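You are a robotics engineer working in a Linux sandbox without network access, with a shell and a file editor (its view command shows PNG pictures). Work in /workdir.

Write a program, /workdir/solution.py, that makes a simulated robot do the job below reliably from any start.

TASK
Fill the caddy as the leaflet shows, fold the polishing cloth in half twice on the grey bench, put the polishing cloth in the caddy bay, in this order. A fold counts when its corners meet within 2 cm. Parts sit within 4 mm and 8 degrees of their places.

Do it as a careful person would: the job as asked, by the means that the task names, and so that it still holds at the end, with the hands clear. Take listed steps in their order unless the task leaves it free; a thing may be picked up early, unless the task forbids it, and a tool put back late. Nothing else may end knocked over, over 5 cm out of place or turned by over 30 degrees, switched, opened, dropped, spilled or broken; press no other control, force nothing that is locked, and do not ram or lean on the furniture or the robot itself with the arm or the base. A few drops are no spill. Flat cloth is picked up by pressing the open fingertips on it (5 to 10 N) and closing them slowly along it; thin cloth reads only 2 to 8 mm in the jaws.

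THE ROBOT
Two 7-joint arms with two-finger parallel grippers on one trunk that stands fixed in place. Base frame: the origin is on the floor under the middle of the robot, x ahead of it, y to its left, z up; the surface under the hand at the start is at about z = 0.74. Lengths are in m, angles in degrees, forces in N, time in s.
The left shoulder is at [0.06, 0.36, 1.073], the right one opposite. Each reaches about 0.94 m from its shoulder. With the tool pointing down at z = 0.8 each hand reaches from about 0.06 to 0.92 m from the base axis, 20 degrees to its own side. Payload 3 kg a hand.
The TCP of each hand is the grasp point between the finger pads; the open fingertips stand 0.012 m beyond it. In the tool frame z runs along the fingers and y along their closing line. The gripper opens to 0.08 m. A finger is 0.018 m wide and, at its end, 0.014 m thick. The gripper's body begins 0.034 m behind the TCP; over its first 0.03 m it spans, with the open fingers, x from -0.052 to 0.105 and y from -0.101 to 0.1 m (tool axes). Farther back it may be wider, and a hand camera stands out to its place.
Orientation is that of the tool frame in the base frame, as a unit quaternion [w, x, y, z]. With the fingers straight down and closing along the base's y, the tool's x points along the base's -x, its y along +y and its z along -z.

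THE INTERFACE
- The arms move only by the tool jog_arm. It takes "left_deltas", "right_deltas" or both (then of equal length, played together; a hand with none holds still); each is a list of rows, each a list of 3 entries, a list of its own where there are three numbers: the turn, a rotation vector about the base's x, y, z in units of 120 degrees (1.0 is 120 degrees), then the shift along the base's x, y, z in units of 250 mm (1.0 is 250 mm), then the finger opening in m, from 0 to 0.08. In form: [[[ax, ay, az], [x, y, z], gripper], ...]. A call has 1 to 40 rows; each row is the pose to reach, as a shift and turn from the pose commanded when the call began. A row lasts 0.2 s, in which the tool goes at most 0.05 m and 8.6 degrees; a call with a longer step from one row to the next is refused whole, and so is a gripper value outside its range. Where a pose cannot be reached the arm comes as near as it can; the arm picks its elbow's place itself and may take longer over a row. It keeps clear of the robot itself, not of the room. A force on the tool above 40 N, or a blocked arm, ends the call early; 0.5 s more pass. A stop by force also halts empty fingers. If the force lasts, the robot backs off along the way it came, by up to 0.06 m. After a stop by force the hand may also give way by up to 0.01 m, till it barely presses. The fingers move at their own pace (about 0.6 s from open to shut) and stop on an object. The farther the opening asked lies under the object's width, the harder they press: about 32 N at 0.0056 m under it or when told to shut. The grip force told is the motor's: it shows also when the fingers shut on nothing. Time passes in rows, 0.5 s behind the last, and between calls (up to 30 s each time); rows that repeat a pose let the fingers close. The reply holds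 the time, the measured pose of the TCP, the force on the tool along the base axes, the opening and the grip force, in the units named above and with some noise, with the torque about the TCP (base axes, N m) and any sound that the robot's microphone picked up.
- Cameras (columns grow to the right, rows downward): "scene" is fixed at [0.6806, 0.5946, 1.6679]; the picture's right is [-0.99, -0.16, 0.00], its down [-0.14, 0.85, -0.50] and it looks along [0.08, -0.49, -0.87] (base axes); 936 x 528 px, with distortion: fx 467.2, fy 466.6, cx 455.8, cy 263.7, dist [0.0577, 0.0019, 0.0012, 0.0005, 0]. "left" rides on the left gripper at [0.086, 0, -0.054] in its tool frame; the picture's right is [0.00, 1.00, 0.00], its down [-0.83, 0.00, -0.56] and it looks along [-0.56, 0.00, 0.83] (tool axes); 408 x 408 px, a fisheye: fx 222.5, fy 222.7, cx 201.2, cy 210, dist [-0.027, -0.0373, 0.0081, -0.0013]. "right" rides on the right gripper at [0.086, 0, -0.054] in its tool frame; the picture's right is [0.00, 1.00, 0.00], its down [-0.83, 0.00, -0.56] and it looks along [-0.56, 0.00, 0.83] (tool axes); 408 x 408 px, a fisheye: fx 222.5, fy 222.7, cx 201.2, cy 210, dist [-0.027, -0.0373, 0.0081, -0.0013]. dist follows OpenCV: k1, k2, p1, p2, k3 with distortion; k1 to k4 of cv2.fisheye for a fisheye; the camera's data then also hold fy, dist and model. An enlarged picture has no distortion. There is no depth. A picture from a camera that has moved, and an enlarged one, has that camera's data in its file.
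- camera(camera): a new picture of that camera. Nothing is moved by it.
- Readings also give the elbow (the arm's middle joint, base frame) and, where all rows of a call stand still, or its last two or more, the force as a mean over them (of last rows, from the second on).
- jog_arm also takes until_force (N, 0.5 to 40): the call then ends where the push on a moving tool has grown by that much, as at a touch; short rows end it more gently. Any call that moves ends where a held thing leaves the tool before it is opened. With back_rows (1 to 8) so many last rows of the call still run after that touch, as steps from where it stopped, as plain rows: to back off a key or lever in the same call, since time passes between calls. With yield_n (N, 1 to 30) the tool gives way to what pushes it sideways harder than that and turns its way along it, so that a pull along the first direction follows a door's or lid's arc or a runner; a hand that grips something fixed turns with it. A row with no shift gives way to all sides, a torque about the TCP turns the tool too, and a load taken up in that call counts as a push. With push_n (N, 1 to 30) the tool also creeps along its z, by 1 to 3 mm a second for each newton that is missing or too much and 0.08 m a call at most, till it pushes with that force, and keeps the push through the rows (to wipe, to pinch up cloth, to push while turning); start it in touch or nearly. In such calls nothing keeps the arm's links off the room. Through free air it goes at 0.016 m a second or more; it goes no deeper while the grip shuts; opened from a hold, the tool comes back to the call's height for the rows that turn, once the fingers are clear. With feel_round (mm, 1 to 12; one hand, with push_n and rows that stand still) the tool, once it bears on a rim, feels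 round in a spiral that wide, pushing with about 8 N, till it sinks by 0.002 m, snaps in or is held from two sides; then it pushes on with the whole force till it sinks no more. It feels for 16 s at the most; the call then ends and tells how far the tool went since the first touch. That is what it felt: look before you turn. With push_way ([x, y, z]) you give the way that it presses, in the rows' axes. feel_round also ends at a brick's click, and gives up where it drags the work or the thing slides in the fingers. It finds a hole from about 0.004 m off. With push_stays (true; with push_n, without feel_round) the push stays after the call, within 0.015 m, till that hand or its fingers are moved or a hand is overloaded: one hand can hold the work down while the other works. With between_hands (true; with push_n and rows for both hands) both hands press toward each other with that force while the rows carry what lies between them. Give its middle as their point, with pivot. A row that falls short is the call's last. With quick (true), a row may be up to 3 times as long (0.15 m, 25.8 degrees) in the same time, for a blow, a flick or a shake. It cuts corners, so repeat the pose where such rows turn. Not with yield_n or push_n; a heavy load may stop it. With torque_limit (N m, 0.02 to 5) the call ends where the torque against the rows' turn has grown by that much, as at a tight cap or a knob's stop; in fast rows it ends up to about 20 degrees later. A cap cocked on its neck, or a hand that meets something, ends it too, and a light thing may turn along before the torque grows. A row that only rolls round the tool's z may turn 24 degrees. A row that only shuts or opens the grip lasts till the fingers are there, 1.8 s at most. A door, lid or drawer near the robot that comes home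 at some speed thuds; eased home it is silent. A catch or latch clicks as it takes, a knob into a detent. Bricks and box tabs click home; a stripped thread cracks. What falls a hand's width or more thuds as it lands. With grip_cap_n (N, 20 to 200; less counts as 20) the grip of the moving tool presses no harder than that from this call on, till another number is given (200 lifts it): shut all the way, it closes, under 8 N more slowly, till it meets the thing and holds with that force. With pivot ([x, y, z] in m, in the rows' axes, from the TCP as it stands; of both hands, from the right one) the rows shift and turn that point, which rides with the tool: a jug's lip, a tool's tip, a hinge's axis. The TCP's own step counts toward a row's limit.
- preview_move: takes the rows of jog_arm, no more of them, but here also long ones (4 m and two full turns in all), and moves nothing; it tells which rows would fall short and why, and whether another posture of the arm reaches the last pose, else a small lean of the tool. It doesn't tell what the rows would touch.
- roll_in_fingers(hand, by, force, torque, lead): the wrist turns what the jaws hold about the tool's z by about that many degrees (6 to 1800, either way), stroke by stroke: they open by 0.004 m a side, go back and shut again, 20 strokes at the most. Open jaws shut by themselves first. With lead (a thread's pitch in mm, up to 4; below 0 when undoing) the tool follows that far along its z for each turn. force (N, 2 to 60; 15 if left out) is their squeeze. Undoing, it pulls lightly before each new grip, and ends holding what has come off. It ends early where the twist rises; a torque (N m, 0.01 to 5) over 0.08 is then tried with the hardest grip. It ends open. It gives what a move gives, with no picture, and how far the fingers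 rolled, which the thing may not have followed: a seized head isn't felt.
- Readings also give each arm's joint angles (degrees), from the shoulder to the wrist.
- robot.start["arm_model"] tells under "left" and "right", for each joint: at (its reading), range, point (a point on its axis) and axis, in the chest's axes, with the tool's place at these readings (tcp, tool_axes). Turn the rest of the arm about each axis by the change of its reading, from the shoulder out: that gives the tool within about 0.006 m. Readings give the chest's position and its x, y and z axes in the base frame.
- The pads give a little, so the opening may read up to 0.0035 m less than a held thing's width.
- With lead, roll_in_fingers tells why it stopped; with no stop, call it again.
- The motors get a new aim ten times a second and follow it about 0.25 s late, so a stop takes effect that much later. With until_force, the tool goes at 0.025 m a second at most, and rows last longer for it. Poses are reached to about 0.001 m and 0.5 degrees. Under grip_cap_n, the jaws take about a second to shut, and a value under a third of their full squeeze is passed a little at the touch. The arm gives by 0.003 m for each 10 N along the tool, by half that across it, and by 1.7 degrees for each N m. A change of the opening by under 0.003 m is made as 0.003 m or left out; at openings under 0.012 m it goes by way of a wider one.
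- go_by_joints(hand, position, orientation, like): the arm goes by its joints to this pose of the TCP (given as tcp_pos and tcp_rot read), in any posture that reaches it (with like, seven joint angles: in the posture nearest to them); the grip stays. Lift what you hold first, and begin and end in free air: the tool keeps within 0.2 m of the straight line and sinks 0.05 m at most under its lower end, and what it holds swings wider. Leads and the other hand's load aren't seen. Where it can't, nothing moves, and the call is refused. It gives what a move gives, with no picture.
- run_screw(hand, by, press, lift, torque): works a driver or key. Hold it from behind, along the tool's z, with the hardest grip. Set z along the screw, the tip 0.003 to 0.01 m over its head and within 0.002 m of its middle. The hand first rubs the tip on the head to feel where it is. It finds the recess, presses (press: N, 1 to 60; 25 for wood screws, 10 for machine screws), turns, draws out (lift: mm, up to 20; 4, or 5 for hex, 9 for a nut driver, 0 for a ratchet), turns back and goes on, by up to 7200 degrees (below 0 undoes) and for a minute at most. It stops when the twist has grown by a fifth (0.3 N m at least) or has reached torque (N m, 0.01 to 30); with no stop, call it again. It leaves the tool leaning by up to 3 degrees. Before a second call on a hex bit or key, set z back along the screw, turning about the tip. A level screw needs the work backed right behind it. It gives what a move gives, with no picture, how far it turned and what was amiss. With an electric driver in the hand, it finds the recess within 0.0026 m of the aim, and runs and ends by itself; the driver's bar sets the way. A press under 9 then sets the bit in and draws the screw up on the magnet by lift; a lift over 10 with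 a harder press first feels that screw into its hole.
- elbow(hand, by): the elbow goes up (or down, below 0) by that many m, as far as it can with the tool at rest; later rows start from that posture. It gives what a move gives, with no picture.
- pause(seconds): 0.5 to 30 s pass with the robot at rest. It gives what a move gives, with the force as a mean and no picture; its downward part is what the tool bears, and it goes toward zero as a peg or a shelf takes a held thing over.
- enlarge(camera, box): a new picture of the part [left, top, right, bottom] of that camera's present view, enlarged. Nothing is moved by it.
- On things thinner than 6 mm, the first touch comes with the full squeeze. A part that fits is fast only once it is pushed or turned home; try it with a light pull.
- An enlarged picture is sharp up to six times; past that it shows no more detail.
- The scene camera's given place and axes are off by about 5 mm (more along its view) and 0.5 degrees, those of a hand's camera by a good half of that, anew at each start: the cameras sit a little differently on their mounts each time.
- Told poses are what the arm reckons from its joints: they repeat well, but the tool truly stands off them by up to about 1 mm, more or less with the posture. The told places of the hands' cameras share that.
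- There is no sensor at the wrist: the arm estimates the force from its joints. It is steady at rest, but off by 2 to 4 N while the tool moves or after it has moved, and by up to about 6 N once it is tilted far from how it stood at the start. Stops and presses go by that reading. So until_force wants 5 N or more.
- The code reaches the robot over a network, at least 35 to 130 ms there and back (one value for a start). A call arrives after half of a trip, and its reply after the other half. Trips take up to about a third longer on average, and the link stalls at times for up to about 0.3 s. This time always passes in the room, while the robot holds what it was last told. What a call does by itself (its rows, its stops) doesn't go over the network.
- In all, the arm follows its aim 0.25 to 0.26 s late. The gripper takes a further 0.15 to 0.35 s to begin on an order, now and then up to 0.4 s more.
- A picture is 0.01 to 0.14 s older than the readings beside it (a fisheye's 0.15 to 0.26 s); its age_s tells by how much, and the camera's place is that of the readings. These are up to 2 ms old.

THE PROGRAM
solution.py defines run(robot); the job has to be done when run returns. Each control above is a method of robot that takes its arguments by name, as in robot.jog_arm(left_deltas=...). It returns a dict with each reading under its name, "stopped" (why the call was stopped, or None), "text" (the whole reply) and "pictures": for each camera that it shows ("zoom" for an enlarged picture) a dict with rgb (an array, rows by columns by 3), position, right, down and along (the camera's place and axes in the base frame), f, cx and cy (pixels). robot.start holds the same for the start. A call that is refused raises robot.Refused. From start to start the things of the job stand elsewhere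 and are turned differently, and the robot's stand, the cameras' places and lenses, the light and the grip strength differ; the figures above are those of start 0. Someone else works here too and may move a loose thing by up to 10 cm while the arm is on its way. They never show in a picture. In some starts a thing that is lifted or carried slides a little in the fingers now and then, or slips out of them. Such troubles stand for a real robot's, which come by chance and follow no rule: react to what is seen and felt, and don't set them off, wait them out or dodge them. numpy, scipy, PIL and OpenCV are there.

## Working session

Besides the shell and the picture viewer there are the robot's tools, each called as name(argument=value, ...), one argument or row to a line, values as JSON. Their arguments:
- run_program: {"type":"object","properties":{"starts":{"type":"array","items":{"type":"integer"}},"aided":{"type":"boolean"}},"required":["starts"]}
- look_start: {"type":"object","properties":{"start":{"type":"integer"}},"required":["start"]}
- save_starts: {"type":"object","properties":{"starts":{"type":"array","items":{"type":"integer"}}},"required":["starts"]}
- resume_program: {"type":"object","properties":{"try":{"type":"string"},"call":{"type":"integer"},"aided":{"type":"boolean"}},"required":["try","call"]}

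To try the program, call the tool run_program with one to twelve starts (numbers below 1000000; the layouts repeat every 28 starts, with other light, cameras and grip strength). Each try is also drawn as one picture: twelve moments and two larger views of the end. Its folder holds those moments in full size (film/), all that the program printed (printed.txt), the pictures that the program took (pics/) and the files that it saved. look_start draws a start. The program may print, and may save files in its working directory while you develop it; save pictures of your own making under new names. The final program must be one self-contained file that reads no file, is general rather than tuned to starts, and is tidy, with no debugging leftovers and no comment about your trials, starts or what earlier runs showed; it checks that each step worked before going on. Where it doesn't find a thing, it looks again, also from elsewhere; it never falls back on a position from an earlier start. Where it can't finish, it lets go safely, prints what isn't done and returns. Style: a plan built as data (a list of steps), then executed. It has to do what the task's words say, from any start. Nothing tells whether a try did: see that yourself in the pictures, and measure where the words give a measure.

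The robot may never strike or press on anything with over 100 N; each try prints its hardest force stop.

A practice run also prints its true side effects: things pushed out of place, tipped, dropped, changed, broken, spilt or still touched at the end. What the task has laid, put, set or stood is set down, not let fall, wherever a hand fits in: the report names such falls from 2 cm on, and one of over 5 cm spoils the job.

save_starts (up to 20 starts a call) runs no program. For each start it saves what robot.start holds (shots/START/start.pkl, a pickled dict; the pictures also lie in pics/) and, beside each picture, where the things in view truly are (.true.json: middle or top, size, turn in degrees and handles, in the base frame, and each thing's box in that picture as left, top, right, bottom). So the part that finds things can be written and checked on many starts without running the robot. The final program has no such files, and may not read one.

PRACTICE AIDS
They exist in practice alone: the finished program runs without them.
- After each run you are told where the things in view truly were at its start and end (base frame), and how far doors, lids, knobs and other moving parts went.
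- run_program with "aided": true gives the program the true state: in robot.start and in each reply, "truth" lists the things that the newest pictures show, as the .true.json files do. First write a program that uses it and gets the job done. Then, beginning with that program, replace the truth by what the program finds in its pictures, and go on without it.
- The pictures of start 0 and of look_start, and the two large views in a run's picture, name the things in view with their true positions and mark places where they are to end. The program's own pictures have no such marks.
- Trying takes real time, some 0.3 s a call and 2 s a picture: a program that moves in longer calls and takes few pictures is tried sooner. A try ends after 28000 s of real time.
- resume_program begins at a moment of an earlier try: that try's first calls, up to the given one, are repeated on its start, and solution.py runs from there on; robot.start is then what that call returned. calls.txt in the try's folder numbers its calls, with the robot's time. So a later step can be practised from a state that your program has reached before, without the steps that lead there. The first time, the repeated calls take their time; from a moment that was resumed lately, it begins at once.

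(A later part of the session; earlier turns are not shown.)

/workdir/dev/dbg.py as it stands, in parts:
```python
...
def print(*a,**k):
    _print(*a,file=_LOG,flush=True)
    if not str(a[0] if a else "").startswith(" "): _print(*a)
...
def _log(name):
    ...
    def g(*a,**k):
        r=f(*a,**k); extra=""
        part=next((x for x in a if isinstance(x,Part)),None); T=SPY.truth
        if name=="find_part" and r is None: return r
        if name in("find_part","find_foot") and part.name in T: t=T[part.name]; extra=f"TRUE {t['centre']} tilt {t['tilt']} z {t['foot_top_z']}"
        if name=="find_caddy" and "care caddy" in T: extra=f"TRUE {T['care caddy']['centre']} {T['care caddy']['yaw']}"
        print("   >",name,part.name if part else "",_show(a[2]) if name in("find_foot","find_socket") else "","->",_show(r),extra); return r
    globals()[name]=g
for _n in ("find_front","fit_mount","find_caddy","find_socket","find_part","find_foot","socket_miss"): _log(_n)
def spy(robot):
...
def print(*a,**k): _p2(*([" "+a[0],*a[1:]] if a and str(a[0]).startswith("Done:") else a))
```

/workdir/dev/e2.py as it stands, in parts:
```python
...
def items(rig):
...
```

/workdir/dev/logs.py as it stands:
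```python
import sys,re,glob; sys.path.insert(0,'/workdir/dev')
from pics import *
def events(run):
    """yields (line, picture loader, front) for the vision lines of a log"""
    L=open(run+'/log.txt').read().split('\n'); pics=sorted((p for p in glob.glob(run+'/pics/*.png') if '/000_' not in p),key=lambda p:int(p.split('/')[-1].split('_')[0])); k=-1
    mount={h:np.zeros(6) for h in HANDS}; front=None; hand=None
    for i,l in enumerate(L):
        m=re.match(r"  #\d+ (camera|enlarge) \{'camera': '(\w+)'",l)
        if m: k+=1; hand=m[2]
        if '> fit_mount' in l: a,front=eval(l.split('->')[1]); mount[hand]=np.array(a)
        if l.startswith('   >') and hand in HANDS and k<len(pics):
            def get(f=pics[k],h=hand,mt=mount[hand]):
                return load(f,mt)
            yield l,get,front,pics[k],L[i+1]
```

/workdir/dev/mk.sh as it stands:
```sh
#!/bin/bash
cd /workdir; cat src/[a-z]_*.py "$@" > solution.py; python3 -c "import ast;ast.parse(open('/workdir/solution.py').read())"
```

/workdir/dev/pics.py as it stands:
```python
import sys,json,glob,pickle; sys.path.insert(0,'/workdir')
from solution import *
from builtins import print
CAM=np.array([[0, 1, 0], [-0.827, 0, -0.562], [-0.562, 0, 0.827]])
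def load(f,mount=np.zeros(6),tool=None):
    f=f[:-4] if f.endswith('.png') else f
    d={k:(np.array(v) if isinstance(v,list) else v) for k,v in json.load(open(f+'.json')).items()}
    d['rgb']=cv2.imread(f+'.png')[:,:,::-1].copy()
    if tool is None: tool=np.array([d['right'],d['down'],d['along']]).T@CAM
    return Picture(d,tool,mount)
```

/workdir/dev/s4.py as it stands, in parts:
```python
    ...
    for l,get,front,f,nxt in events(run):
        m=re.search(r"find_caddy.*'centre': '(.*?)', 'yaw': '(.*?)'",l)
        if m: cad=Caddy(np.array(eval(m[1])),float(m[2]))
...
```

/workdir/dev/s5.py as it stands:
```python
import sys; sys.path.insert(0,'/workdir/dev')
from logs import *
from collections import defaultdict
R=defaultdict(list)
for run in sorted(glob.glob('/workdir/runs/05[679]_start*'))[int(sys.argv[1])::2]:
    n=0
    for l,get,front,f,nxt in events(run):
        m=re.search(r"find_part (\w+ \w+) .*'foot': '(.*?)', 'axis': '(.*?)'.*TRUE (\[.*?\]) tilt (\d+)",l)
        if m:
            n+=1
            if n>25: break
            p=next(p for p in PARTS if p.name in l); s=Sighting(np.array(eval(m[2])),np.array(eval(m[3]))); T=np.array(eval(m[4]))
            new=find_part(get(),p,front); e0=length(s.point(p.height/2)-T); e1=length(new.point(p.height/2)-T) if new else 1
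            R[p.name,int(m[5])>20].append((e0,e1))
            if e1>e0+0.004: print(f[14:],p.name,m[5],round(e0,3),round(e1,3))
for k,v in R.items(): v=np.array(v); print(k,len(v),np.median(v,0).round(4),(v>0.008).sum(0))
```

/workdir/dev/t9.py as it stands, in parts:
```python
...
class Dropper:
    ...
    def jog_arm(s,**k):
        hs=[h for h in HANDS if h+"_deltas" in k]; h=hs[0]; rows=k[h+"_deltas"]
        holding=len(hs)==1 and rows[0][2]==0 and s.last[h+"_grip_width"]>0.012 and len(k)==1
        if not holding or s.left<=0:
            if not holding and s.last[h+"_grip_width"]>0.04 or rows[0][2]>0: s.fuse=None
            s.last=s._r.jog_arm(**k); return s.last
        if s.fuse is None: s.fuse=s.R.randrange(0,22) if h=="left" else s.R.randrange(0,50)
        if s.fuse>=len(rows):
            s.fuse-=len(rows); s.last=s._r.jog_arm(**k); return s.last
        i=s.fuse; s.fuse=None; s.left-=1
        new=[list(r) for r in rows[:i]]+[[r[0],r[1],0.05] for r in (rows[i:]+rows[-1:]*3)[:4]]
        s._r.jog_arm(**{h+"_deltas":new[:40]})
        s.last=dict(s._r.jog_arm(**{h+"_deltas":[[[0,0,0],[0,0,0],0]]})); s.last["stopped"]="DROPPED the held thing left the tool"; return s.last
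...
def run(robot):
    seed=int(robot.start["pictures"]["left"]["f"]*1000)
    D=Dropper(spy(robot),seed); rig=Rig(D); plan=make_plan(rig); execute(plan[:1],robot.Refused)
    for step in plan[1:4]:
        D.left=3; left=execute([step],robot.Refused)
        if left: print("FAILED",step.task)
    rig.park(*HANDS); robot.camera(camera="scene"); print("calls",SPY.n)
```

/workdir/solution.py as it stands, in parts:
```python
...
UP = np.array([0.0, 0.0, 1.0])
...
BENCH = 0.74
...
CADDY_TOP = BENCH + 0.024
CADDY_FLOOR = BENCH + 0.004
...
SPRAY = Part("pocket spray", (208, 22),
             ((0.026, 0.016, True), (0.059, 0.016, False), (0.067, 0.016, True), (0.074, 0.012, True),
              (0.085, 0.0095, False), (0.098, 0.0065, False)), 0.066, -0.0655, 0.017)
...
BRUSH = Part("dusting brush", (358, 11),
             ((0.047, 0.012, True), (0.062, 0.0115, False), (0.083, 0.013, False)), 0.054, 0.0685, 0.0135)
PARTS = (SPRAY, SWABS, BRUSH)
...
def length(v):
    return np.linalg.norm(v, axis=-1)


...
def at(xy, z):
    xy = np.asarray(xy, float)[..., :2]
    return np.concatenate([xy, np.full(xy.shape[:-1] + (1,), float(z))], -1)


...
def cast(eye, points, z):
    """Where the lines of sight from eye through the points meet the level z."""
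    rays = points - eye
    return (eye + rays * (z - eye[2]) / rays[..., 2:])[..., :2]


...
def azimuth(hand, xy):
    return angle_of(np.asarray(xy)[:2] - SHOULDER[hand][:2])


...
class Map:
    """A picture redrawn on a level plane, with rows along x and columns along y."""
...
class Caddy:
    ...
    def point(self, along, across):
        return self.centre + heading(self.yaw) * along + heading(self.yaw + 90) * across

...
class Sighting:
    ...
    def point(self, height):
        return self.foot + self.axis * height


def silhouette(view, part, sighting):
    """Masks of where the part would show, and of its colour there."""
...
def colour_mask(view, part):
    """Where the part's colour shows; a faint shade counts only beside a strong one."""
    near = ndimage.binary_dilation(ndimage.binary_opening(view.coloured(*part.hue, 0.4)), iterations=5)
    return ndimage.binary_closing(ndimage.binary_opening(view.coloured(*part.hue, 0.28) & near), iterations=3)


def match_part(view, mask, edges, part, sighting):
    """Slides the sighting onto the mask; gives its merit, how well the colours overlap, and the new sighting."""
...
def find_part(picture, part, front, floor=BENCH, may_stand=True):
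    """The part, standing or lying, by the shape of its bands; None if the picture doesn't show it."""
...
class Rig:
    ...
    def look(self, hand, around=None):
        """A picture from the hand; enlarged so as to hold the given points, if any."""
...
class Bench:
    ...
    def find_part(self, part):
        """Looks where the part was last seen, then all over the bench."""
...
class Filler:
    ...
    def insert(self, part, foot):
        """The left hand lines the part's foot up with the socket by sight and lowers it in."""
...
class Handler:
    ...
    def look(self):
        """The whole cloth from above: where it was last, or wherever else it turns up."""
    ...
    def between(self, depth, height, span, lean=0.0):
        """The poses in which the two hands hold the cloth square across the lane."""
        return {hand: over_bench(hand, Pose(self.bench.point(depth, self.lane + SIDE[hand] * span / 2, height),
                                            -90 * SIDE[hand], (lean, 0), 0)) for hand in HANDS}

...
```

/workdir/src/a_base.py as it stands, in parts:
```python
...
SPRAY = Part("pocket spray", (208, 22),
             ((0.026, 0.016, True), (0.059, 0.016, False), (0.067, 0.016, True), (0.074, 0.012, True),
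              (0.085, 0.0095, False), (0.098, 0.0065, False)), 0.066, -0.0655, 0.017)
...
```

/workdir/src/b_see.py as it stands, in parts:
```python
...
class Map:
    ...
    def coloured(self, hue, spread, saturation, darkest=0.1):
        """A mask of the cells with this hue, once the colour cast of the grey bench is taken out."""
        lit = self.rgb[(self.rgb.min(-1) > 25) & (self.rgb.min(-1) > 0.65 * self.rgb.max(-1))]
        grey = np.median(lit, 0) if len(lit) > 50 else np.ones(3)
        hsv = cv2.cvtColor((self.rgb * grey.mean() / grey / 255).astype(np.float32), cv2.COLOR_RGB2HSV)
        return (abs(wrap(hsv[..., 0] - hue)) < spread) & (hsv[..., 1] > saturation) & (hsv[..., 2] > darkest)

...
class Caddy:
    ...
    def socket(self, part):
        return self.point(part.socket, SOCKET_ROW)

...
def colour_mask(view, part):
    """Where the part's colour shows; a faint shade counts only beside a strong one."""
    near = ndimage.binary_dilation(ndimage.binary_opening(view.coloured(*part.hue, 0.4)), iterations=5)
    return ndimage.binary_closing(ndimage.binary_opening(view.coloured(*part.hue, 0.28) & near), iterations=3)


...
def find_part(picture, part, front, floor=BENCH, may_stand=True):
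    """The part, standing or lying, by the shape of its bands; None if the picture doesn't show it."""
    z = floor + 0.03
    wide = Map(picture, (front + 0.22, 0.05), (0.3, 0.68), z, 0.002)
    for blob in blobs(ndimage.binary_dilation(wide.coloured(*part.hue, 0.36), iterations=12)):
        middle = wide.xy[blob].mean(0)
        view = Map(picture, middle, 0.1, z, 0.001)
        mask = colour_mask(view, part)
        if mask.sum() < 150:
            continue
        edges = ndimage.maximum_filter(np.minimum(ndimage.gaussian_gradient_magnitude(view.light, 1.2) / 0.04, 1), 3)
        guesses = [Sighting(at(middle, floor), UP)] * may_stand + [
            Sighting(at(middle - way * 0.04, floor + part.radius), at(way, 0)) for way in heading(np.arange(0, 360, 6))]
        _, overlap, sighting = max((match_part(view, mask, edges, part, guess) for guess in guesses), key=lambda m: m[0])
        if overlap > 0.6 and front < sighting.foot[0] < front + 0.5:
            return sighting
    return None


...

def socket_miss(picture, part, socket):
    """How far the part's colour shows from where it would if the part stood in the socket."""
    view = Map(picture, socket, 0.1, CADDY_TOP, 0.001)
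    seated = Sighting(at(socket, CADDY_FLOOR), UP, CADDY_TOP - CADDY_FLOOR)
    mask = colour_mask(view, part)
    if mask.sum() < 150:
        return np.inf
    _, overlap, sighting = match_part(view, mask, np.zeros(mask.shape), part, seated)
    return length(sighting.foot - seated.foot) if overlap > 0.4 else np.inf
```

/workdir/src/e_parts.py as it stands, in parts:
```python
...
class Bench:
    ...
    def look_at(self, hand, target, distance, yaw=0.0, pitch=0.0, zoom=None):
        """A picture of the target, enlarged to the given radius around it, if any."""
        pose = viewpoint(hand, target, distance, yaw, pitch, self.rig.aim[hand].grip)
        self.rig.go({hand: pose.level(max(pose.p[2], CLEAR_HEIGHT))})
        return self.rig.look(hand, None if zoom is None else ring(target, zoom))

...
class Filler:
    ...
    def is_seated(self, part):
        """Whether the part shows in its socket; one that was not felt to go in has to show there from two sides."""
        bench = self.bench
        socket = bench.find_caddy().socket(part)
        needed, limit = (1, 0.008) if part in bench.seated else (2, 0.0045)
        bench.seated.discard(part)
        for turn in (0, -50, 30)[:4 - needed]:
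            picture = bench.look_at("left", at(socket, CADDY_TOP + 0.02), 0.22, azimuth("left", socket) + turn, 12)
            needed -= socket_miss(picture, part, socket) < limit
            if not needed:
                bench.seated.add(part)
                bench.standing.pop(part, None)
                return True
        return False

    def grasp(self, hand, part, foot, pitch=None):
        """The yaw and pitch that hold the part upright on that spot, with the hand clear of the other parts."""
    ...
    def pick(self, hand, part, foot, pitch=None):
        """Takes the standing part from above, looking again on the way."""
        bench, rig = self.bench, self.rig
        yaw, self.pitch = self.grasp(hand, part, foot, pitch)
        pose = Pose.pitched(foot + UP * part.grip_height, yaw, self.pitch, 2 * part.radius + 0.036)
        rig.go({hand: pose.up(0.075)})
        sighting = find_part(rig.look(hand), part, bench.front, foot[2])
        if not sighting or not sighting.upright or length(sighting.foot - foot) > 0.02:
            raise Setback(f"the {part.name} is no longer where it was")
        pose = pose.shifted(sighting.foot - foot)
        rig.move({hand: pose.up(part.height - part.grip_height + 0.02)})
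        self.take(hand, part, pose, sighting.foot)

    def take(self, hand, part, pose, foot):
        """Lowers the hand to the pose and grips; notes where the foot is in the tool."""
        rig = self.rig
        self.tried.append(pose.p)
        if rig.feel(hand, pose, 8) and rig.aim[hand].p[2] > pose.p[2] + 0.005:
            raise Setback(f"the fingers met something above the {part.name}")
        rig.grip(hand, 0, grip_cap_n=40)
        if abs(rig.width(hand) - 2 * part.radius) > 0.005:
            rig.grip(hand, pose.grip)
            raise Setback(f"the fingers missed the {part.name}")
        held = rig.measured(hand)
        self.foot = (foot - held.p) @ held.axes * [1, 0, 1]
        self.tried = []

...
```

View /workdir/out/a.png

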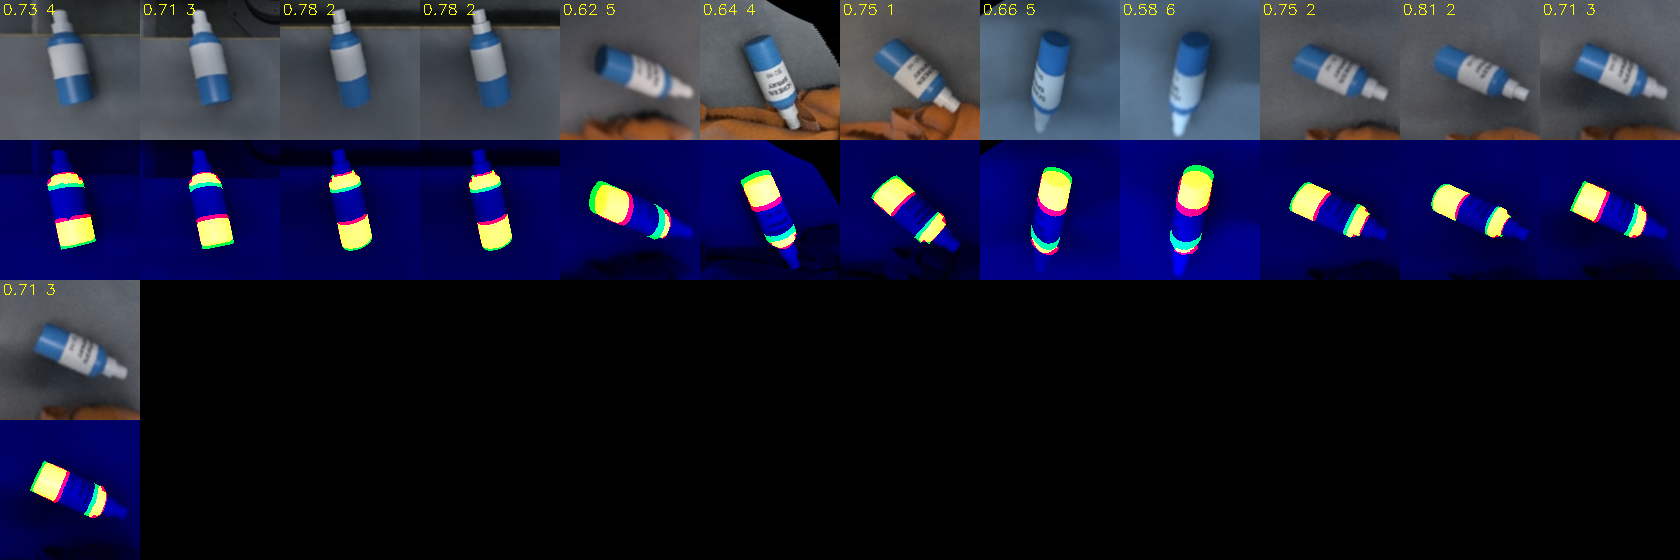

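```bash
cat > /tmp/s8.py <<'P'
import sys; sys.path.insert(0,'/workdir/dev')
from logs import *
import solution as S
D=[]
for run in sorted(glob.glob('/workdir/runs/05[4679]_start*')):
    n=0
    for l,get,front,f,nxt in events(run):
        m=re.search(r"find_part pocket spray .*'foot': '(.*?)', 'axis': '(.*?)'.*TRUE (\[.*?\]) tilt (\d+)",l)
        if m:
            s=Sighting(np.array(eval(m[1])),np.array(eval(m[2]))); T=np.array(eval(m[3])); n+=1
            if length(s.point(.049)-T)>0.008 or (s.upright and n>2): continue
            pic=get(); view=Map(pic,cast(pic.eye,s.point(0.035),BENCH+0.03),0.08,BENCH+0.03,0.001)
            D.append((view,colour_mask(view,SPRAY),s,T))
print(len(D))
for a,b,c,d in [(26,59,67,74),(28,61,67,74),(29,62,67,74),(28,62,68,74),(28,61,66,73),(29,61,68,75),(28,60,67,75)]:
    p=replace(SPRAY,bands=((a/1e3,.016,True),(b/1e3,.016,False),(c/1e3,.016,True),(d/1e3,.012,True))+SPRAY.bands[4:])
    R=np.array([(s.upright,*(lambda r:(r[1],length(r[2].point(.049)-T)))(match_part(v,m,np.zeros(m.shape),p,s))) for v,m,s,T in D])
    print((a,b,c,d),*[f"{'up' if u else 'lying'} ov {R[R[:,0]==u,1].mean():.3f} min {R[R[:,0]==u,1].min():.2f} err {1000*R[R[:,0]==u,2].mean():.1f}" for u in (1,0)],sep=' | ')
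P
cd /tmp; python3 s8.py
```

```text
101
(26, 59, 67, 74) | up ov 0.882 min 0.83 err 1.7 | lying ov 0.634 min 0.58 err 4.3
(28, 61, 67, 74) | up ov 0.817 min 0.70 err 2.2 | lying ov 0.783 min 0.69 err 3.1
(29, 62, 67, 74) | up ov 0.768 min 0.63 err 2.5 | lying ov 0.828 min 0.76 err 2.7
(28, 62, 68, 74) | up ov 0.805 min 0.67 err 1.9 | lying ov 0.817 min 0.74 err 2.7
(28, 61, 66, 73) | up ov 0.780 min 0.65 err 2.9 | lying ov 0.829 min 0.74 err 2.4
(29, 61, 68, 75) | up ov 0.824 min 0.72 err 1.7 | lying ov 0.738 min 0.65 err 4.1
(28, 60, 67, 75) | up ov 0.854 min 0.77 err 1.8 | lying ov 0.681 min 0.61 err 4.5
```

```bash
cd /tmp; sed -i 's/for a,b,c,d in .*/for a,b,c,d in [(27,61,68,74),(27,60,67,74),(27,61,69,74),(28,61,69,73),(27,61,68,73)]:/' s8.py; python3 s8.py
```

```text
101
(27, 61, 68, 74) | up ov 0.850 min 0.76 err 1.6 | lying ov 0.760 min 0.67 err 3.2
(27, 60, 67, 74) | up ov 0.865 min 0.79 err 1.9 | lying ov 0.707 min 0.63 err 3.6
(27, 61, 69, 74) | up ov 0.843 min 0.76 err 1.4 | lying ov 0.728 min 0.65 err 3.6
(28, 61, 69, 73) | up ov 0.810 min 0.71 err 1.8 | lying ov 0.766 min 0.67 err 3.5
(27, 61, 68, 73) | up ov 0.826 min 0.74 err 1.9 | lying ov 0.793 min 0.70 err 2.7
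```

```bash
cd /workdir; python3 - <<'P'
import sys; sys.path.insert(0,'dev'); from ed import *
sub('a_base.py','((0.026, 0.016, True), (0.059, 0.016, False), (0.067, 0.016, True), (0.074, 0.012, True),','((0.027, 0.016, True), (0.061, 0.016, False), (0.068, 0.016, True), (0.073, 0.012, True),')
sub('b_see.py','overlap > 0.6 and','overlap > 0.55 and')
s=open('dev/t9.py').read()
s=s.replace('s.fuse=s.R.randrange(0,22) if h=="left" else s.R.randrange(0,50)','s.fuse=s.R.choice([1,2,2,3,3,4,60]) if s.last[h+"_grip_width"]>0.028 else s.R.randrange(1,22) if h=="left" else s.R.randrange(1,40)')
s=s.replace('D.left=3','D.left=2')
open('dev/t9.py','w').write(s)
P
dev/mk.sh dev/dbg.py dev/t9.py
```

```text
(no output)
```

run_program(
  starts=[308,309,310,312,314,316,320,322,327,330],
  aided=true,
)

```text
start 308: the program ran to its end; ended at 836 s after 490 calls; force stops 0; side effects: none; picture: runs/061_start308/film.png
truly, at the start (base frame, m): care caddy middle [0.741, 0.37, 0.752], turned -88.0 degrees; pocket spray middle [0.738, -0.225, 0.789], turned -90.0 degrees; swab tube middle [0.83, -0.212, 0.776], turned -110.0 degrees; dusting brush middle [0.634, -0.246, 0.781], turned -89.0 degrees; polishing cloth middle [0.741, 0.036, 0.755], its own corners [[0.773, 0.102, 0.746], [0.71, 0.059, 0.741], [0.699, -0.083, 0.741], [0.845, 0.063, 0.741]], 25% lying open; grey bench top [0.938, 0.125, 0.74], turned -90.0 degrees; caddy bay top [0.713, 0.369, 0.744], turned -88.0 degrees
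truly, at the end (base frame, m): care caddy middle [0.741, 0.37, 0.752], turned -88.0 degrees; pocket spray middle [0.837, 0.439, 0.793], turned -28.0 degrees; swab tube middle [0.545, -0.034, 0.75], turned -93.0 degrees; dusting brush middle [0.841, 0.305, 0.785], turned -106.0 degrees; polishing cloth middle [0.741, 0.036, 0.755], its own corners [[0.773, 0.102, 0.746], [0.71, 0.059, 0.741], [0.699, -0.083, 0.741], [0.845, 0.063, 0.741]], 25% lying open; grey bench top [0.938, 0.125, 0.74], turned -90.0 degrees; caddy bay top [0.713, 0.369, 0.744], turned -88.0 degrees
Trouble (stand the pocket spray in its socket): stopped in row 3 (left hand): the held thing left the tool; the commanded pose is now the measured one
Trouble (stand the swab tube in its socket): the swab tube is not in sight
Trouble (stand the swab tube in its socket): the swab tube is not in sight
Trouble (stand the swab tube in its socket): the swab tube is not in sight
Trouble (stand the swab tube in its socket): the swab tube is not in sight
Trouble (stand the swab tube in its socket): the swab tube is not in sight
Trouble (stand the swab tube in its socket): the swab tube is not in sight
Trouble (stand the swab tube in its socket): the swab tube is not in sight
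Trouble (stand the swab tube in its socket): the swab tube is not in sight
FAILED stand the swab tube in its socket
calls 489

start 309: the program ran to its end; ended at 698 s after 416 calls; force stops 0; side effects: none; picture: runs/061_start309/film.png
truly, at the start (base frame, m): care caddy middle [0.838, 0.248, 0.752], turned 18.0 degrees; pocket spray middle [0.688, -0.275, 0.789], turned -90.0 degrees; swab tube middle [0.797, -0.27, 0.776], turned -88.0 degrees; dusting brush middle [0.593, -0.246, 0.781], turned -83.0 degrees; polishing cloth middle [0.691, -0.014, 0.755], its own corners [[0.723, 0.052, 0.746], [0.66, 0.009, 0.741], [0.649, -0.133, 0.741], [0.795, 0.013, 0.741]], 25% lying open; grey bench top [0.888, 0.075, 0.74], turned -90.0 degrees; caddy bay top [0.847, 0.221, 0.744], turned 18.0 degrees
truly, at the end (base frame, m): care caddy middle [0.838, 0.248, 0.752], turned 18.0 degrees; pocket spray middle [0.744, 0.321, 0.793], turned -31.0 degrees; swab tube middle [0.81, 0.343, 0.78], turned 103.0 degrees; dusting brush middle [0.808, 0.29, 0.785], turned -47.0 degrees; polishing cloth middle [0.691, -0.014, 0.755], its own corners [[0.722, 0.052, 0.746], [0.66, 0.009, 0.741], [0.649, -0.133, 0.741], [0.795, 0.013, 0.741]], 25% lying open; grey bench top [0.888, 0.075, 0.74], turned -90.0 degrees; caddy bay top [0.847, 0.221, 0.744], turned 18.0 degrees
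Trouble (stand the dusting brush in its socket): the dusting brush is no longer where it was
Trouble (stand the dusting brush in its socket): the dusting brush is no longer where it was
Trouble (stand the dusting brush in its socket): the dusting brush is no longer where it was
Trouble (stand the dusting brush in its socket): the dusting brush is no longer where it was
Trouble (stand the dusting brush in its socket): the dusting brush is no longer where it was
Trouble (stand the dusting brush in its socket): the dusting brush is no longer where it was
Trouble (stand the dusting brush in its socket): the dusting brush is no longer where it was
Trouble (stand the dusting brush in its socket): the dusting brush is no longer where it was
Trouble (stand the dusting brush in its socket): the dusting brush is no longer where it was
FAILED stand the dusting brush in its socket
calls 415

start 310: the program ran to its end; ended at 863 s after 502 calls; force stops 0; side effects: none; picture: runs/061_start310/film.png
truly, at the start (base frame, m): care caddy middle [0.683, 0.342, 0.752], turned 178.0 degrees; pocket spray middle [0.538, -0.225, 0.789], turned -90.0 degrees; swab tube middle [0.615, -0.199, 0.776], turned -89.0 degrees; dusting brush middle [0.434, -0.253, 0.781], turned -110.0 degrees; polishing cloth middle [0.541, 0.036, 0.755], its own corners [[0.573, 0.102, 0.746], [0.51, 0.059, 0.741], [0.499, -0.083, 0.741], [0.645, 0.063, 0.741]], 25% lying open; grey bench top [0.738, 0.125, 0.74], turned -90.0 degrees; caddy bay top [0.684, 0.37, 0.744], turned 178.0 degrees
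truly, at the end (base frame, m): care caddy middle [0.683, 0.342, 0.752], turned 178.0 degrees; pocket spray middle [0.745, 0.242, 0.793], turned 156.0 degrees; swab tube middle [0.356, -0.003, 0.75], turned -89.0 degrees; dusting brush middle [0.611, 0.246, 0.785], turned -20.0 degrees; polishing cloth middle [0.546, 0.034, 0.753], its own corners [[0.578, 0.101, 0.741], [0.509, 0.059, 0.741], [0.5, -0.089, 0.741], [0.662, 0.05, 0.741]], 28% lying open; grey bench top [0.738, 0.125, 0.74], turned -90.0 degrees; caddy bay top [0.684, 0.37, 0.744], turned 178.0 degrees
Trouble (stand the swab tube in its socket): the swab tube is not in sight
Trouble (stand the swab tube in its socket): the swab tube is not in sight
Trouble (stand the swab tube in its socket): the swab tube is not in sight
Trouble (stand the swab tube in its socket): the swab tube is not in sight
Trouble (stand the swab tube in its socket): the swab tube is not in sight
Trouble (stand the swab tube in its socket): the swab tube is not in sight
Trouble (stand the swab tube in its socket): the swab tube is not in sight
Trouble (stand the swab tube in its socket): the swab tube is not in sight
FAILED stand the swab tube in its socket
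calls 501

start 312: the program ran to its end; ended at 578 s after 341 calls; force stops 0; side effects: none; picture: runs/061_start312/film.png
truly, at the start (base frame, m): care caddy middle [0.783, 0.377, 0.752], turned 89.0 degrees; pocket spray middle [0.638, -0.275, 0.789], turned -90.0 degrees; swab tube middle [0.739, -0.257, 0.776], turned -97.0 degrees; dusting brush middle [0.523, -0.277, 0.781], turned -110.0 degrees; polishing cloth middle [0.641, -0.014, 0.755], its own corners [[0.673, 0.052, 0.746], [0.61, 0.009, 0.741], [0.599, -0.133, 0.741], [0.745, 0.013, 0.741]], 25% lying open; grey bench top [0.838, 0.075, 0.74], turned -90.0 degrees; caddy bay top [0.811, 0.377, 0.744], turned 89.0 degrees
truly, at the end (base frame, m): care caddy middle [0.783, 0.377, 0.752], turned 89.0 degrees; pocket spray middle [0.683, 0.314, 0.793], turned -32.0 degrees; swab tube middle [0.686, 0.384, 0.78], turned -14.0 degrees; dusting brush middle [0.688, 0.448, 0.785], turned -96.0 degrees; polishing cloth middle [0.641, -0.014, 0.755], its own corners [[0.673, 0.052, 0.746], [0.61, 0.009, 0.741], [0.599, -0.133, 0.741], [0.745, 0.013, 0.741]], 25% lying open; grey bench top [0.838, 0.075, 0.74], turned -90.0 degrees; caddy bay top [0.811, 0.377, 0.744], turned 89.0 degrees
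Trouble (stand the pocket spray in its socket): stopped in row 3 (left hand): the held thing left the tool; the commanded pose is now the measured one
calls 340

start 314: the program ran to its end; ended at 687 s after 386 calls; force stops 0; side effects: none; picture: runs/061_start314/film.png
truly, at the start (base frame, m): care caddy middle [0.758, 0.331, 0.752], turned 2.0 degrees; pocket spray middle [0.638, -0.225, 0.789], turned -90.0 degrees; swab tube middle [0.729, -0.199, 0.776], turned -121.0 degrees; dusting brush middle [0.543, -0.214, 0.781], turned -82.0 degrees; polishing cloth middle [0.641, 0.036, 0.755], its own corners [[0.673, 0.102, 0.746], [0.61, 0.059, 0.741], [0.599, -0.083, 0.741], [0.745, 0.063, 0.741]], 25% lying open; grey bench top [0.838, 0.125, 0.74], turned -90.0 degrees; caddy bay top [0.759, 0.303, 0.744], turned 2.0 degrees
truly, at the end (base frame, m): care caddy middle [0.757, 0.331, 0.752], turned 3.0 degrees; pocket spray middle [0.686, 0.425, 0.793], turned 141.0 degrees; swab tube middle [0.757, 0.428, 0.78], turned 65.0 degrees; dusting brush middle [0.82, 0.431, 0.785], turned -17.0 degrees; polishing cloth middle [0.641, 0.036, 0.754], its own corners [[0.673, 0.102, 0.745], [0.61, 0.059, 0.741], [0.599, -0.083, 0.741], [0.746, 0.063, 0.741]], 25% lying open; grey bench top [0.838, 0.125, 0.74], turned -90.0 degrees; caddy bay top [0.759, 0.303, 0.744], turned 3.0 degrees
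calls 385

start 316: the program ran to its end; ended at 552 s after 324 calls; force stops 0; side effects: none; picture: runs/061_start316/film.png
truly, at the start (base frame, m): care caddy middle [0.638, 0.395, 0.752], turned -90.0 degrees; pocket spray middle [0.638, -0.225, 0.789], turned -90.0 degrees; swab tube middle [0.752, -0.212, 0.776], turned -99.0 degrees; dusting brush middle [0.528, -0.211, 0.781], turned -68.0 degrees; polishing cloth middle [0.641, 0.036, 0.755], its own corners [[0.673, 0.102, 0.746], [0.61, 0.059, 0.741], [0.599, -0.083, 0.741], [0.745, 0.063, 0.741]], 25% lying open; grey bench top [0.838, 0.125, 0.74], turned -90.0 degrees; caddy bay top [0.61, 0.395, 0.744], turned -90.0 degrees
truly, at the end (base frame, m): care caddy middle [0.638, 0.395, 0.752], turned -90.0 degrees; pocket spray middle [0.736, 0.461, 0.793], turned -20.0 degrees; swab tube middle [0.736, 0.391, 0.78], turned -125.0 degrees; dusting brush middle [0.735, 0.327, 0.785], turned -20.0 degrees; polishing cloth middle [0.641, 0.036, 0.755], its own corners [[0.673, 0.102, 0.746], [0.61, 0.059, 0.741], [0.599, -0.083, 0.741], [0.745, 0.063, 0.741]], 25% lying open; grey bench top [0.838, 0.125, 0.74], turned -90.0 degrees; caddy bay top [0.61, 0.395, 0.744], turned -90.0 degrees
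calls 323

start 320: the program ran to its end; ended at 697 s after 380 calls; force stops 0; side effects: none; picture: runs/061_start320/film.png
truly, at the start (base frame, m): care caddy middle [0.586, 0.401, 0.752], turned -89.0 degrees; pocket spray middle [0.588, -0.225, 0.789], turned -90.0 degrees; swab tube middle [0.684, -0.216, 0.776], turned -70.0 degrees; dusting brush middle [0.479, -0.218, 0.781], turned -70.0 degrees; polishing cloth middle [0.591, 0.036, 0.755], its own corners [[0.623, 0.102, 0.746], [0.56, 0.059, 0.741], [0.549, -0.083, 0.741], [0.695, 0.063, 0.741]], 25% lying open; grey bench top [0.788, 0.125, 0.74], turned -90.0 degrees; caddy bay top [0.558, 0.401, 0.744], turned -89.0 degrees
truly, at the end (base frame, m): care caddy middle [0.586, 0.401, 0.752], turned -89.0 degrees; pocket spray middle [0.682, 0.469, 0.793], turned 55.0 degrees; swab tube middle [0.683, 0.4, 0.78], turned 172.0 degrees; dusting brush middle [0.684, 0.335, 0.785], turned 31.0 degrees; polishing cloth middle [0.591, 0.036, 0.754], its own corners [[0.623, 0.102, 0.746], [0.56, 0.059, 0.741], [0.549, -0.083, 0.741], [0.695, 0.063, 0.741]], 25% lying open; grey bench top [0.788, 0.125, 0.74], turned -90.0 degrees; caddy bay top [0.558, 0.401, 0.744], turned -89.0 degrees
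calls 379

start 322: the program ran to its end; ended at 638 s after 368 calls; force stops 0; side effects: cc bottle was dropped, not set down; picture: runs/061_start322/film.png
truly, at the start (base frame, m): care caddy middle [0.676, 0.477, 0.752], turned 87.0 degrees; pocket spray middle [0.538, -0.225, 0.789], turned -90.0 degrees; swab tube middle [0.632, -0.201, 0.776], turned -89.0 degrees; dusting brush middle [0.451, -0.209, 0.781], turned -101.0 degrees; polishing cloth middle [0.541, 0.036, 0.755], its own corners [[0.573, 0.102, 0.746], [0.51, 0.059, 0.741], [0.499, -0.083, 0.741], [0.645, 0.063, 0.741]], 25% lying open; grey bench top [0.738, 0.125, 0.74], turned -90.0 degrees; caddy bay top [0.704, 0.476, 0.744], turned 87.0 degrees; care caddy leaflet middle [0.95, 0.162, 0.873], turned -83.0 degrees
truly, at the end (base frame, m): care caddy middle [0.676, 0.477, 0.752], turned 87.0 degrees; pocket spray middle [0.575, 0.416, 0.793], turned -5.0 degrees; swab tube middle [0.579, 0.486, 0.78], turned 75.0 degrees; dusting brush middle [0.581, 0.549, 0.785], turned 83.0 degrees; polishing cloth middle [0.541, 0.036, 0.755], its own corners [[0.573, 0.102, 0.746], [0.51, 0.059, 0.741], [0.499, -0.083, 0.741], [0.645, 0.063, 0.741]], 25% lying open; grey bench top [0.738, 0.125, 0.74], turned -90.0 degrees; caddy bay top [0.704, 0.476, 0.744], turned 87.0 degrees
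Trouble (stand the dusting brush in its socket): stopped in row 4 (left hand): the held thing left the tool; the commanded pose is now the measured one
calls 367

start 327: the program ran to its end; ended at 610 s after 368 calls; force stops 0; side effects: none; picture: runs/061_start327/film.png
truly, at the start (base frame, m): care caddy middle [0.718, 0.419, 0.752], turned 163.0 degrees; pocket spray middle [0.588, -0.275, 0.789], turned -90.0 degrees; swab tube middle [0.683, -0.256, 0.776], turned -64.0 degrees; dusting brush middle [0.496, -0.27, 0.781], turned -83.0 degrees; polishing cloth middle [0.591, -0.014, 0.755], its own corners [[0.623, 0.052, 0.746], [0.56, 0.009, 0.741], [0.549, -0.133, 0.741], [0.695, 0.013, 0.741]], 25% lying open; grey bench top [0.788, 0.075, 0.74], turned -90.0 degrees; caddy bay top [0.726, 0.446, 0.744], turned 163.0 degrees
truly, at the end (base frame, m): care caddy middle [0.718, 0.419, 0.752], turned 163.0 degrees; pocket spray middle [0.751, 0.306, 0.793], turned -19.0 degrees; swab tube middle [0.685, 0.326, 0.78], turned 168.0 degrees; dusting brush middle [0.624, 0.345, 0.785], turned -111.0 degrees; polishing cloth middle [0.591, -0.014, 0.755], its own corners [[0.623, 0.052, 0.746], [0.56, 0.009, 0.741], [0.549, -0.133, 0.741], [0.695, 0.013, 0.741]], 25% lying open; grey bench top [0.788, 0.075, 0.74], turned -90.0 degrees; caddy bay top [0.726, 0.446, 0.744], turned 163.0 degrees
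calls 367

start 330: the program ran to its end; ended at 574 s after 340 calls; force stops 0; side effects: cc bottle was dropped, not set down; picture: runs/061_start330/film.png
truly, at the start (base frame, m): care caddy middle [0.601, 0.253, 0.752], turned 5.0 degrees; pocket spray middle [0.488, -0.275, 0.789], turned -90.0 degrees; swab tube middle [0.578, -0.275, 0.776], turned -90.0 degrees; dusting brush middle [0.399, -0.246, 0.781], turned -101.0 degrees; polishing cloth middle [0.491, -0.014, 0.755], its own corners [[0.523, 0.052, 0.746], [0.46, 0.008, 0.741], [0.449, -0.133, 0.741], [0.595, 0.013, 0.741]], 25% lying open; grey bench top [0.688, 0.075, 0.74], turned -90.0 degrees; caddy bay top [0.604, 0.225, 0.744], turned 5.0 degrees; care caddy leaflet middle [0.893, 0.155, 0.873], turned -81.0 degrees
truly, at the end (base frame, m): care caddy middle [0.601, 0.253, 0.752], turned 5.0 degrees; pocket spray middle [0.525, 0.344, 0.793], turned 102.0 degrees; swab tube middle [0.595, 0.351, 0.78], turned 116.0 degrees; dusting brush middle [0.659, 0.356, 0.785], turned -14.0 degrees; polishing cloth middle [0.491, -0.014, 0.754], its own corners [[0.523, 0.052, 0.746], [0.46, 0.008, 0.741], [0.449, -0.133, 0.741], [0.595, 0.013, 0.741]], 25% lying open; grey bench top [0.688, 0.075, 0.74], turned -90.0 degrees; caddy bay top [0.604, 0.225, 0.744], turned 5.0 degrees; care caddy leaflet middle [0.893, 0.155, 0.873], turned -81.0 degrees
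calls 339
```

```bash
cd /workdir; grep -n "Trouble\|find_part dust\|==\|socket_miss\|camera" runs/061_start309/log.txt | cut -c1-200 | awk '/seat at.*dusting/{c++} c>=2' | sed -n 1,22p; grep -h "== \(move_clear\|roll_out\|take_lying\)" runs/061*/log.txt | awk '{print $2}' | sort | uniq -c; grep -l roll_out runs/061*/log.txt; grep "leant\|blocked" runs/061*/log.txt | cut -c1-250; for s in 308 310; do grep "DROPPED" -A14 runs/061_start$s/log.txt | grep "find_part swab" | tail -3 | cut -c1-200; done
```

```text
323: == seat at call 237 real 578 dusting brush
325:  #239 camera {'camera': 'left'}
328:  #241 camera {'camera': 'left'}
329:   > socket_miss dusting brush  -> inf 
331:  #243 camera {'camera': 'left'}
332:   > socket_miss dusting brush  -> 0.0999 
334:  #245 camera {'camera': 'left'}
338:  #249 camera {'camera': 'right'}
340:  #251 camera {'camera': 'right'}
342:  #253 camera {'camera': 'right'}
343:   > find_part dusting brush  -> {'foot': '[0.8183, 0.3014, 0.74]', 'axis': '[0.0, 0.0, 1.0]', 'sunk': '0.0000'} TRUE [0.808, 0.29, 0.785] tilt 0 z [0.744, 0.827]
345:  #255 camera {'camera': 'left'}
346:   > find_part dusting brush  -> {'foot': '[0.8093, 0.2856, 0.74]', 'axis': '[0.0, 0.0, 1.0]', 'sunk': '0.0000'} TRUE [0.808, 0.29, 0.785] tilt 0 z [0.744, 0.827]
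349:  #258 camera {'camera': 'left'}
350:   > find_part dusting brush  -> {'foot': '[0.8113, 0.2929, 0.74]', 'axis': '[0.0, 0.0, 1.0]', 'sunk': '0.0000'} TRUE [0.808, 0.29, 0.785] tilt 0 z [0.744, 0.827]
351:   > find_part dusting brush  -> {'foot': '[0.8071, 0.2912, 0.752]', 'axis': '[0.0, 0.0, 1.0]', 'sunk': '0.0000'} TRUE [0.808, 0.29, 0.785] tilt 0 z [0.744, 0.827]
352: == insert at call 258 real 625 dusting brush
354:  #260 camera {'camera': 'left'}
358:  #263 camera {'camera': 'left'}
359:Trouble (stand the dusting brush in its socket): the dusting brush is no longer where it was
363: == seat at call 266 real 644 dusting brush
365:  #268 camera {'camera': 'left'}
     15 move_clear
     48 take_lying
   > find_part swab tube  -> {'foot': '[0.72, 0.1755, 0.7505]', 'axis': '[0.7431, 0.6691, 0.0]', 'sunk': '0.0000'} TRUE [0.741, 0.199, 0.75] tilt 89 z [0.735, 0.766]
```

```bash
cd /workdir; sed -n 356,359p runs/061_start309/log.txt | cut -c1-200; ls runs/061_start309/pics | sed -n '/^2[67]/p' | grep png | head -8;  cat > /tmp/s9.py <<'P'
import sys; sys.path.insert(0,'/workdir/dev')
from logs import *
import solution as S
mp=S.match_part; O=[]
def g(view,mask,e,p,s):
    r=mp(view,mask,e,p,s); O.append((r[0],r[1],r[2],view,mask)); return r
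S.match_part=g
run='/workdir/runs/061_start309'
L=open(run+'/log.txt').read().split('\n'); pics=sorted((p for p in glob.glob(run+'/pics/*.png') if '/000_' not in p),key=lambda p:int(p.split('/')[-1].split('_')[0]))
k=[l for l in L if re.match(r"  #\d+ (camera|enlarge)",l)]; f=pics[[i for i,l in enumerate(k) if '#263' in l][0]]
pic=load(f); print(find_part(pic,BRUSH,0.481,0.752)); 
for o in sorted(O,key=lambda o:-o[0])[:3]+O[:1]: print(o[:3])
_,ov,s,view,mask=O[0]; wh,co=silhouette(view,BRUSH,s); a=view.rgb.clip(0,255).astype(np.uint8); b=a.copy(); b[...,0]=mask*255; b[...,1]=co*255
cv2.imwrite('/workdir/out/a.png',np.hstack([cv2.imread(f),cv2.resize(a[...,::-1],(408,408)),cv2.resize(b[...,::-1],(408,408))]))
P
dev/mk.sh; cd /tmp; python3 s9.py
```

```text
  #261 t=450.3 real=634 n=5  l [0.7941, 0.2696, 0.9695] F[0.1, 0.7, -0.5] w0.0599 ey0.33 q3 -2 
  #262 t=452.5 real=636 n=8  l [0.8077, 0.2909, 0.8806] F[1.0, 0.5, -1.2] w0.0599 ey0.36 q3 6 
  #263 camera {'camera': 'left'}
Trouble (stand the dusting brush in its socket): the dusting brush is no longer where it was
264_left.png
267_left.png
269_left.png
279_left.png
None
(np.float64(0.5058920680443892), np.float64(0.3512269938650307), Sighting(foot=array([0.80380978, 0.28968793, 0.752     ]), axis=array([0., 0., 1.]), sunk=0.0))
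(np.float64(0.4179660111579675), np.float64(0.22329162656400384), Sighting(foot=array([0.80188718, 0.27072338, 0.764     ]), axis=array([0.10452846, 0.9945219 , 0.        ]), sunk=0.0))
(np.float64(0.41319594526775294), np.float64(0.2255278310940499), Sighting(foot=array([0.79993486, 0.27088628, 0.764     ]), axis=array([0.20791169, 0.9781476 , 0.        ]), sunk=0.0))
(np.float64(0.5058920680443892), np.float64(0.3512269938650307), Sighting(foot=array([0.80380978, 0.28968793, 0.752     ]), axis=array([0., 0., 1.]), sunk=0.0))
```

View /workdir/out/a.png

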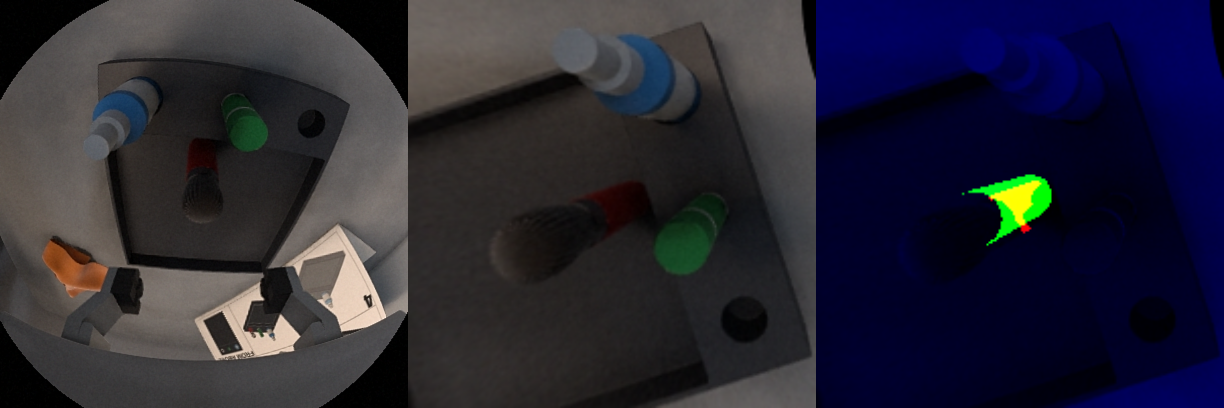

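```bash
cd /workdir; python3 - <<'P'
import sys; sys.path.insert(0,'dev'); from ed import *
sub('b_see.py','view.coloured(*part.hue, 0.28) & near','view.coloured(*part.hue, 0.28, 0.04) & near')
sub('b_see.py','front < sighting.foot[0] < front + 0.5','-0.02 < sighting.point(part.height / 2)[0] - front < 0.5')
between('b_see.py','def socket_miss(',None,'''def find_again(picture, part, expected):
    """The part near where it is expected, and standing as expected; None if it does not show there."""
    middle = expected.point(part.colour_middle)
    view = Map(picture, middle, 0.07, middle[2], 0.001)
    mask = colour_mask(view, part)
    if mask.sum() < 100:
        return None
    _, overlap, sighting = match_part(view, mask, np.zeros(mask.shape), part, expected)
    return sighting if overlap > 0.4 else None


''')
sub('e_parts.py','''        for turn in (0, -50, 30)[:4 - needed]:
            picture = bench.look_at("left", at(socket, CADDY_TOP + 0.02), 0.22, azimuth("left", socket) + turn, 12)
            needed -= socket_miss(picture, part, socket) < limit
''','''        for turn in (0, -50, 30)[:4 - needed]:
            picture = bench.look_at("left", at(socket, CADDY_TOP + 0.02), 0.22, azimuth("left", socket) + turn, 12)
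            seen = find_again(picture, part, Sighting(at(socket, CADDY_FLOOR), UP, CADDY_TOP - CADDY_FLOOR))
            needed -= bool(seen and length(seen.foot[:2] - socket) < limit)
''')
sub('e_parts.py','''        sighting = find_part(rig.look(hand), part, bench.front, foot[2])
        if not sighting or not sighting.upright or length(sighting.foot - foot) > 0.02:''','''        sighting = find_again(rig.look(hand), part, Sighting(foot, UP))
        if not sighting or length(sighting.foot - foot) > 0.02:''')
sub('e_parts.py','''        bench, rig = self.bench, self.rig
        yaw, self.pitch = self.grasp(''','''        rig = self.rig
        yaw, self.pitch = self.grasp(''')
s=open('dev/dbg.py').read().replace('"socket_miss"','"find_again"').replace('in("find_part","find_foot") and','in("find_part","find_foot","find_again") and'); open('dev/dbg.py','w').write(s)
P
dev/mk.sh; cat > /tmp/s10.py <<'P'
import sys; sys.path.insert(0,'/workdir/dev')
from logs import *
import solution as S
from collections import defaultdict
mp=S.match_part; O=[]
def g(*a):
    r=mp(*a); O.append(r[1]); return r
S.match_part=g; R=defaultdict(list)
for run in sorted(glob.glob('/workdir/runs/059_start*')+glob.glob('/workdir/runs/061_start*')):
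    n=0
    for l,get,front,f,nxt in events(run):
        m=re.search(r"find_caddy.*'centre': '(.*?)', 'yaw': '(.*?)'",l)
        if m: cad=Caddy(np.array(eval(m[1])),float(m[2]))
        if 'socket_miss' in l:
            p=next(p for p in PARTS if p.name in l); old=float(l.split()[-1]); O.clear()
            s=find_again(get(),p,Sighting(at(cad.socket(p), CADDY_FLOOR), UP, CADDY_TOP - CADDY_FLOOR)); new=length(s.foot[:2]-cad.socket(p)) if s else 1
            if old<0.008: R[p.name,'sock'].append((old,new,O[-1] if O else 0))
            elif new<0.012 and '059' not in run: print('now seated?',f[14:],old,new)
        m=re.search(r"find_part (\w+ \w+) .*'foot': '(.*?)', 'axis': '(.*?)'.*TRUE (\[.*?\]) tilt 0",l)
        if m:
            p=next(p for p in PARTS if p.name in l); s=Sighting(np.array(eval(m[2])),np.array(eval(m[3]))); T=np.array(eval(m[4])); pic=get()
            if length((pic.eye-T)[:2])<0.1 and pic.eye[2]<0.95 and s.upright:
                O.clear(); new=find_again(pic,p,replace(s,foot=s.foot+[0.004,-0.003,0]))
                R[p.name,'pick'].append((length((s.foot-T)[:2]),length((new.foot-T)[:2]) if new else 1,O[-1] if O else 0))
for k,v in R.items(): v=np.array(v); print(k,len(v),'median',np.median(v,0).round(4),'max',v.max(0).round(4)[:2],'min ov',v[:,2].min().round(2))
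print(find_again(load('/workdir/runs/061_start309/pics/264_left.png'),BRUSH,Sighting(np.array([0.8071, 0.2912, 0.752]),UP)),O[-1])
P
cd /tmp; python3 s10.py; (python3 /workdir/dev/s5.py 0 & python3 /workdir/dev/s5.py 1; wait)
```

```text
('pocket spray', 'pick') 59 median [0.0016 0.0016 0.8332] max [0.0032 0.0032] min ov 0.79
('pocket spray', 'sock') 20 median [0.0016 0.0016 0.7433] max [0.0036 0.0037] min ov 0.66
('swab tube', 'pick') 47 median [0.0013 0.0015 0.8891] max [0.0032 0.0034] min ov 0.77
('swab tube', 'sock') 18 median [0.0018 0.0017 0.9247] max [0.0032 0.0031] min ov 0.8
('dusting brush', 'pick') 52 median [0.0018 0.0018 0.8578] max [0.0033 0.0031] min ov 0.71
('dusting brush', 'sock') 19 median [0.0021 0.0016 0.7113] max [0.0042 0.0032] min ov 0.66
None 0.7018425460636516
('pocket spray', False) 75 [0.0016 0.0016] [1 1]
('swab tube', False) 115 [0.0021 0.0023] [5 5]
('dusting brush', False) 130 [0.0023 0.0024] [2 2]
('swab tube', True) 4 [0.0013 0.0012] [0 0]
('pocket spray', True) 5 [0.0048 0.0024] [2 2]
057_start246/pics/069_right.png pocket spray 0 0.002 1
057_start250/pics/070_right.png pocket spray 0 0.003 1
('pocket spray', False) 81 [0.0016 0.0017] [1 3]
('swab tube', False) 130 [0.0016 0.0018] [2 2]
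('dusting brush', False) 130 [0.0024 0.0023] [1 1]
('swab tube', True) 14 [0.0017 0.0017] [2 2]
('pocket spray', True) 5 [0.0477 0.0242] [3 3]
```

```bash
cat > /tmp/s11.py <<'P'
import sys; sys.path.insert(0,'/workdir/dev')
from logs import *
run='/workdir/runs/061_start309'
L=open(run+'/log.txt').read().split('\n'); pics=sorted((p for p in glob.glob(run+'/pics/*.png') if '/000_' not in p),key=lambda p:int(p.split('/')[-1].split('_')[0]))
k=[l for l in L if re.match(r"  #\d+ (camera|enlarge)",l)]; f=pics[[i for i,l in enumerate(k) if '#263' in l][0]]; print(f)
pic=load(f); e=Sighting(np.array([0.8071, 0.2912, 0.752]),UP); m=e.point(BRUSH.colour_middle); v=Map(pic,m,0.07,m[2],0.001); mask=colour_mask(v,BRUSH)
print(mask.sum(),match_part(v,mask,np.zeros(mask.shape),BRUSH,e)[1:],find_again(pic,BRUSH,e))
P
cd /tmp; python3 s11.py
```

```text
/workdir/runs/061_start309/pics/305_left.png
436 (np.float64(0.6034985422740525), Sighting(foot=array([0.80540948, 0.29193648, 0.752     ]), axis=array([0., 0., 1.]), sunk=0.0)) Sighting(foot=array([0.80540948, 0.29193648, 0.752     ]), axis=array([0., 0., 1.]), sunk=0.0)
```

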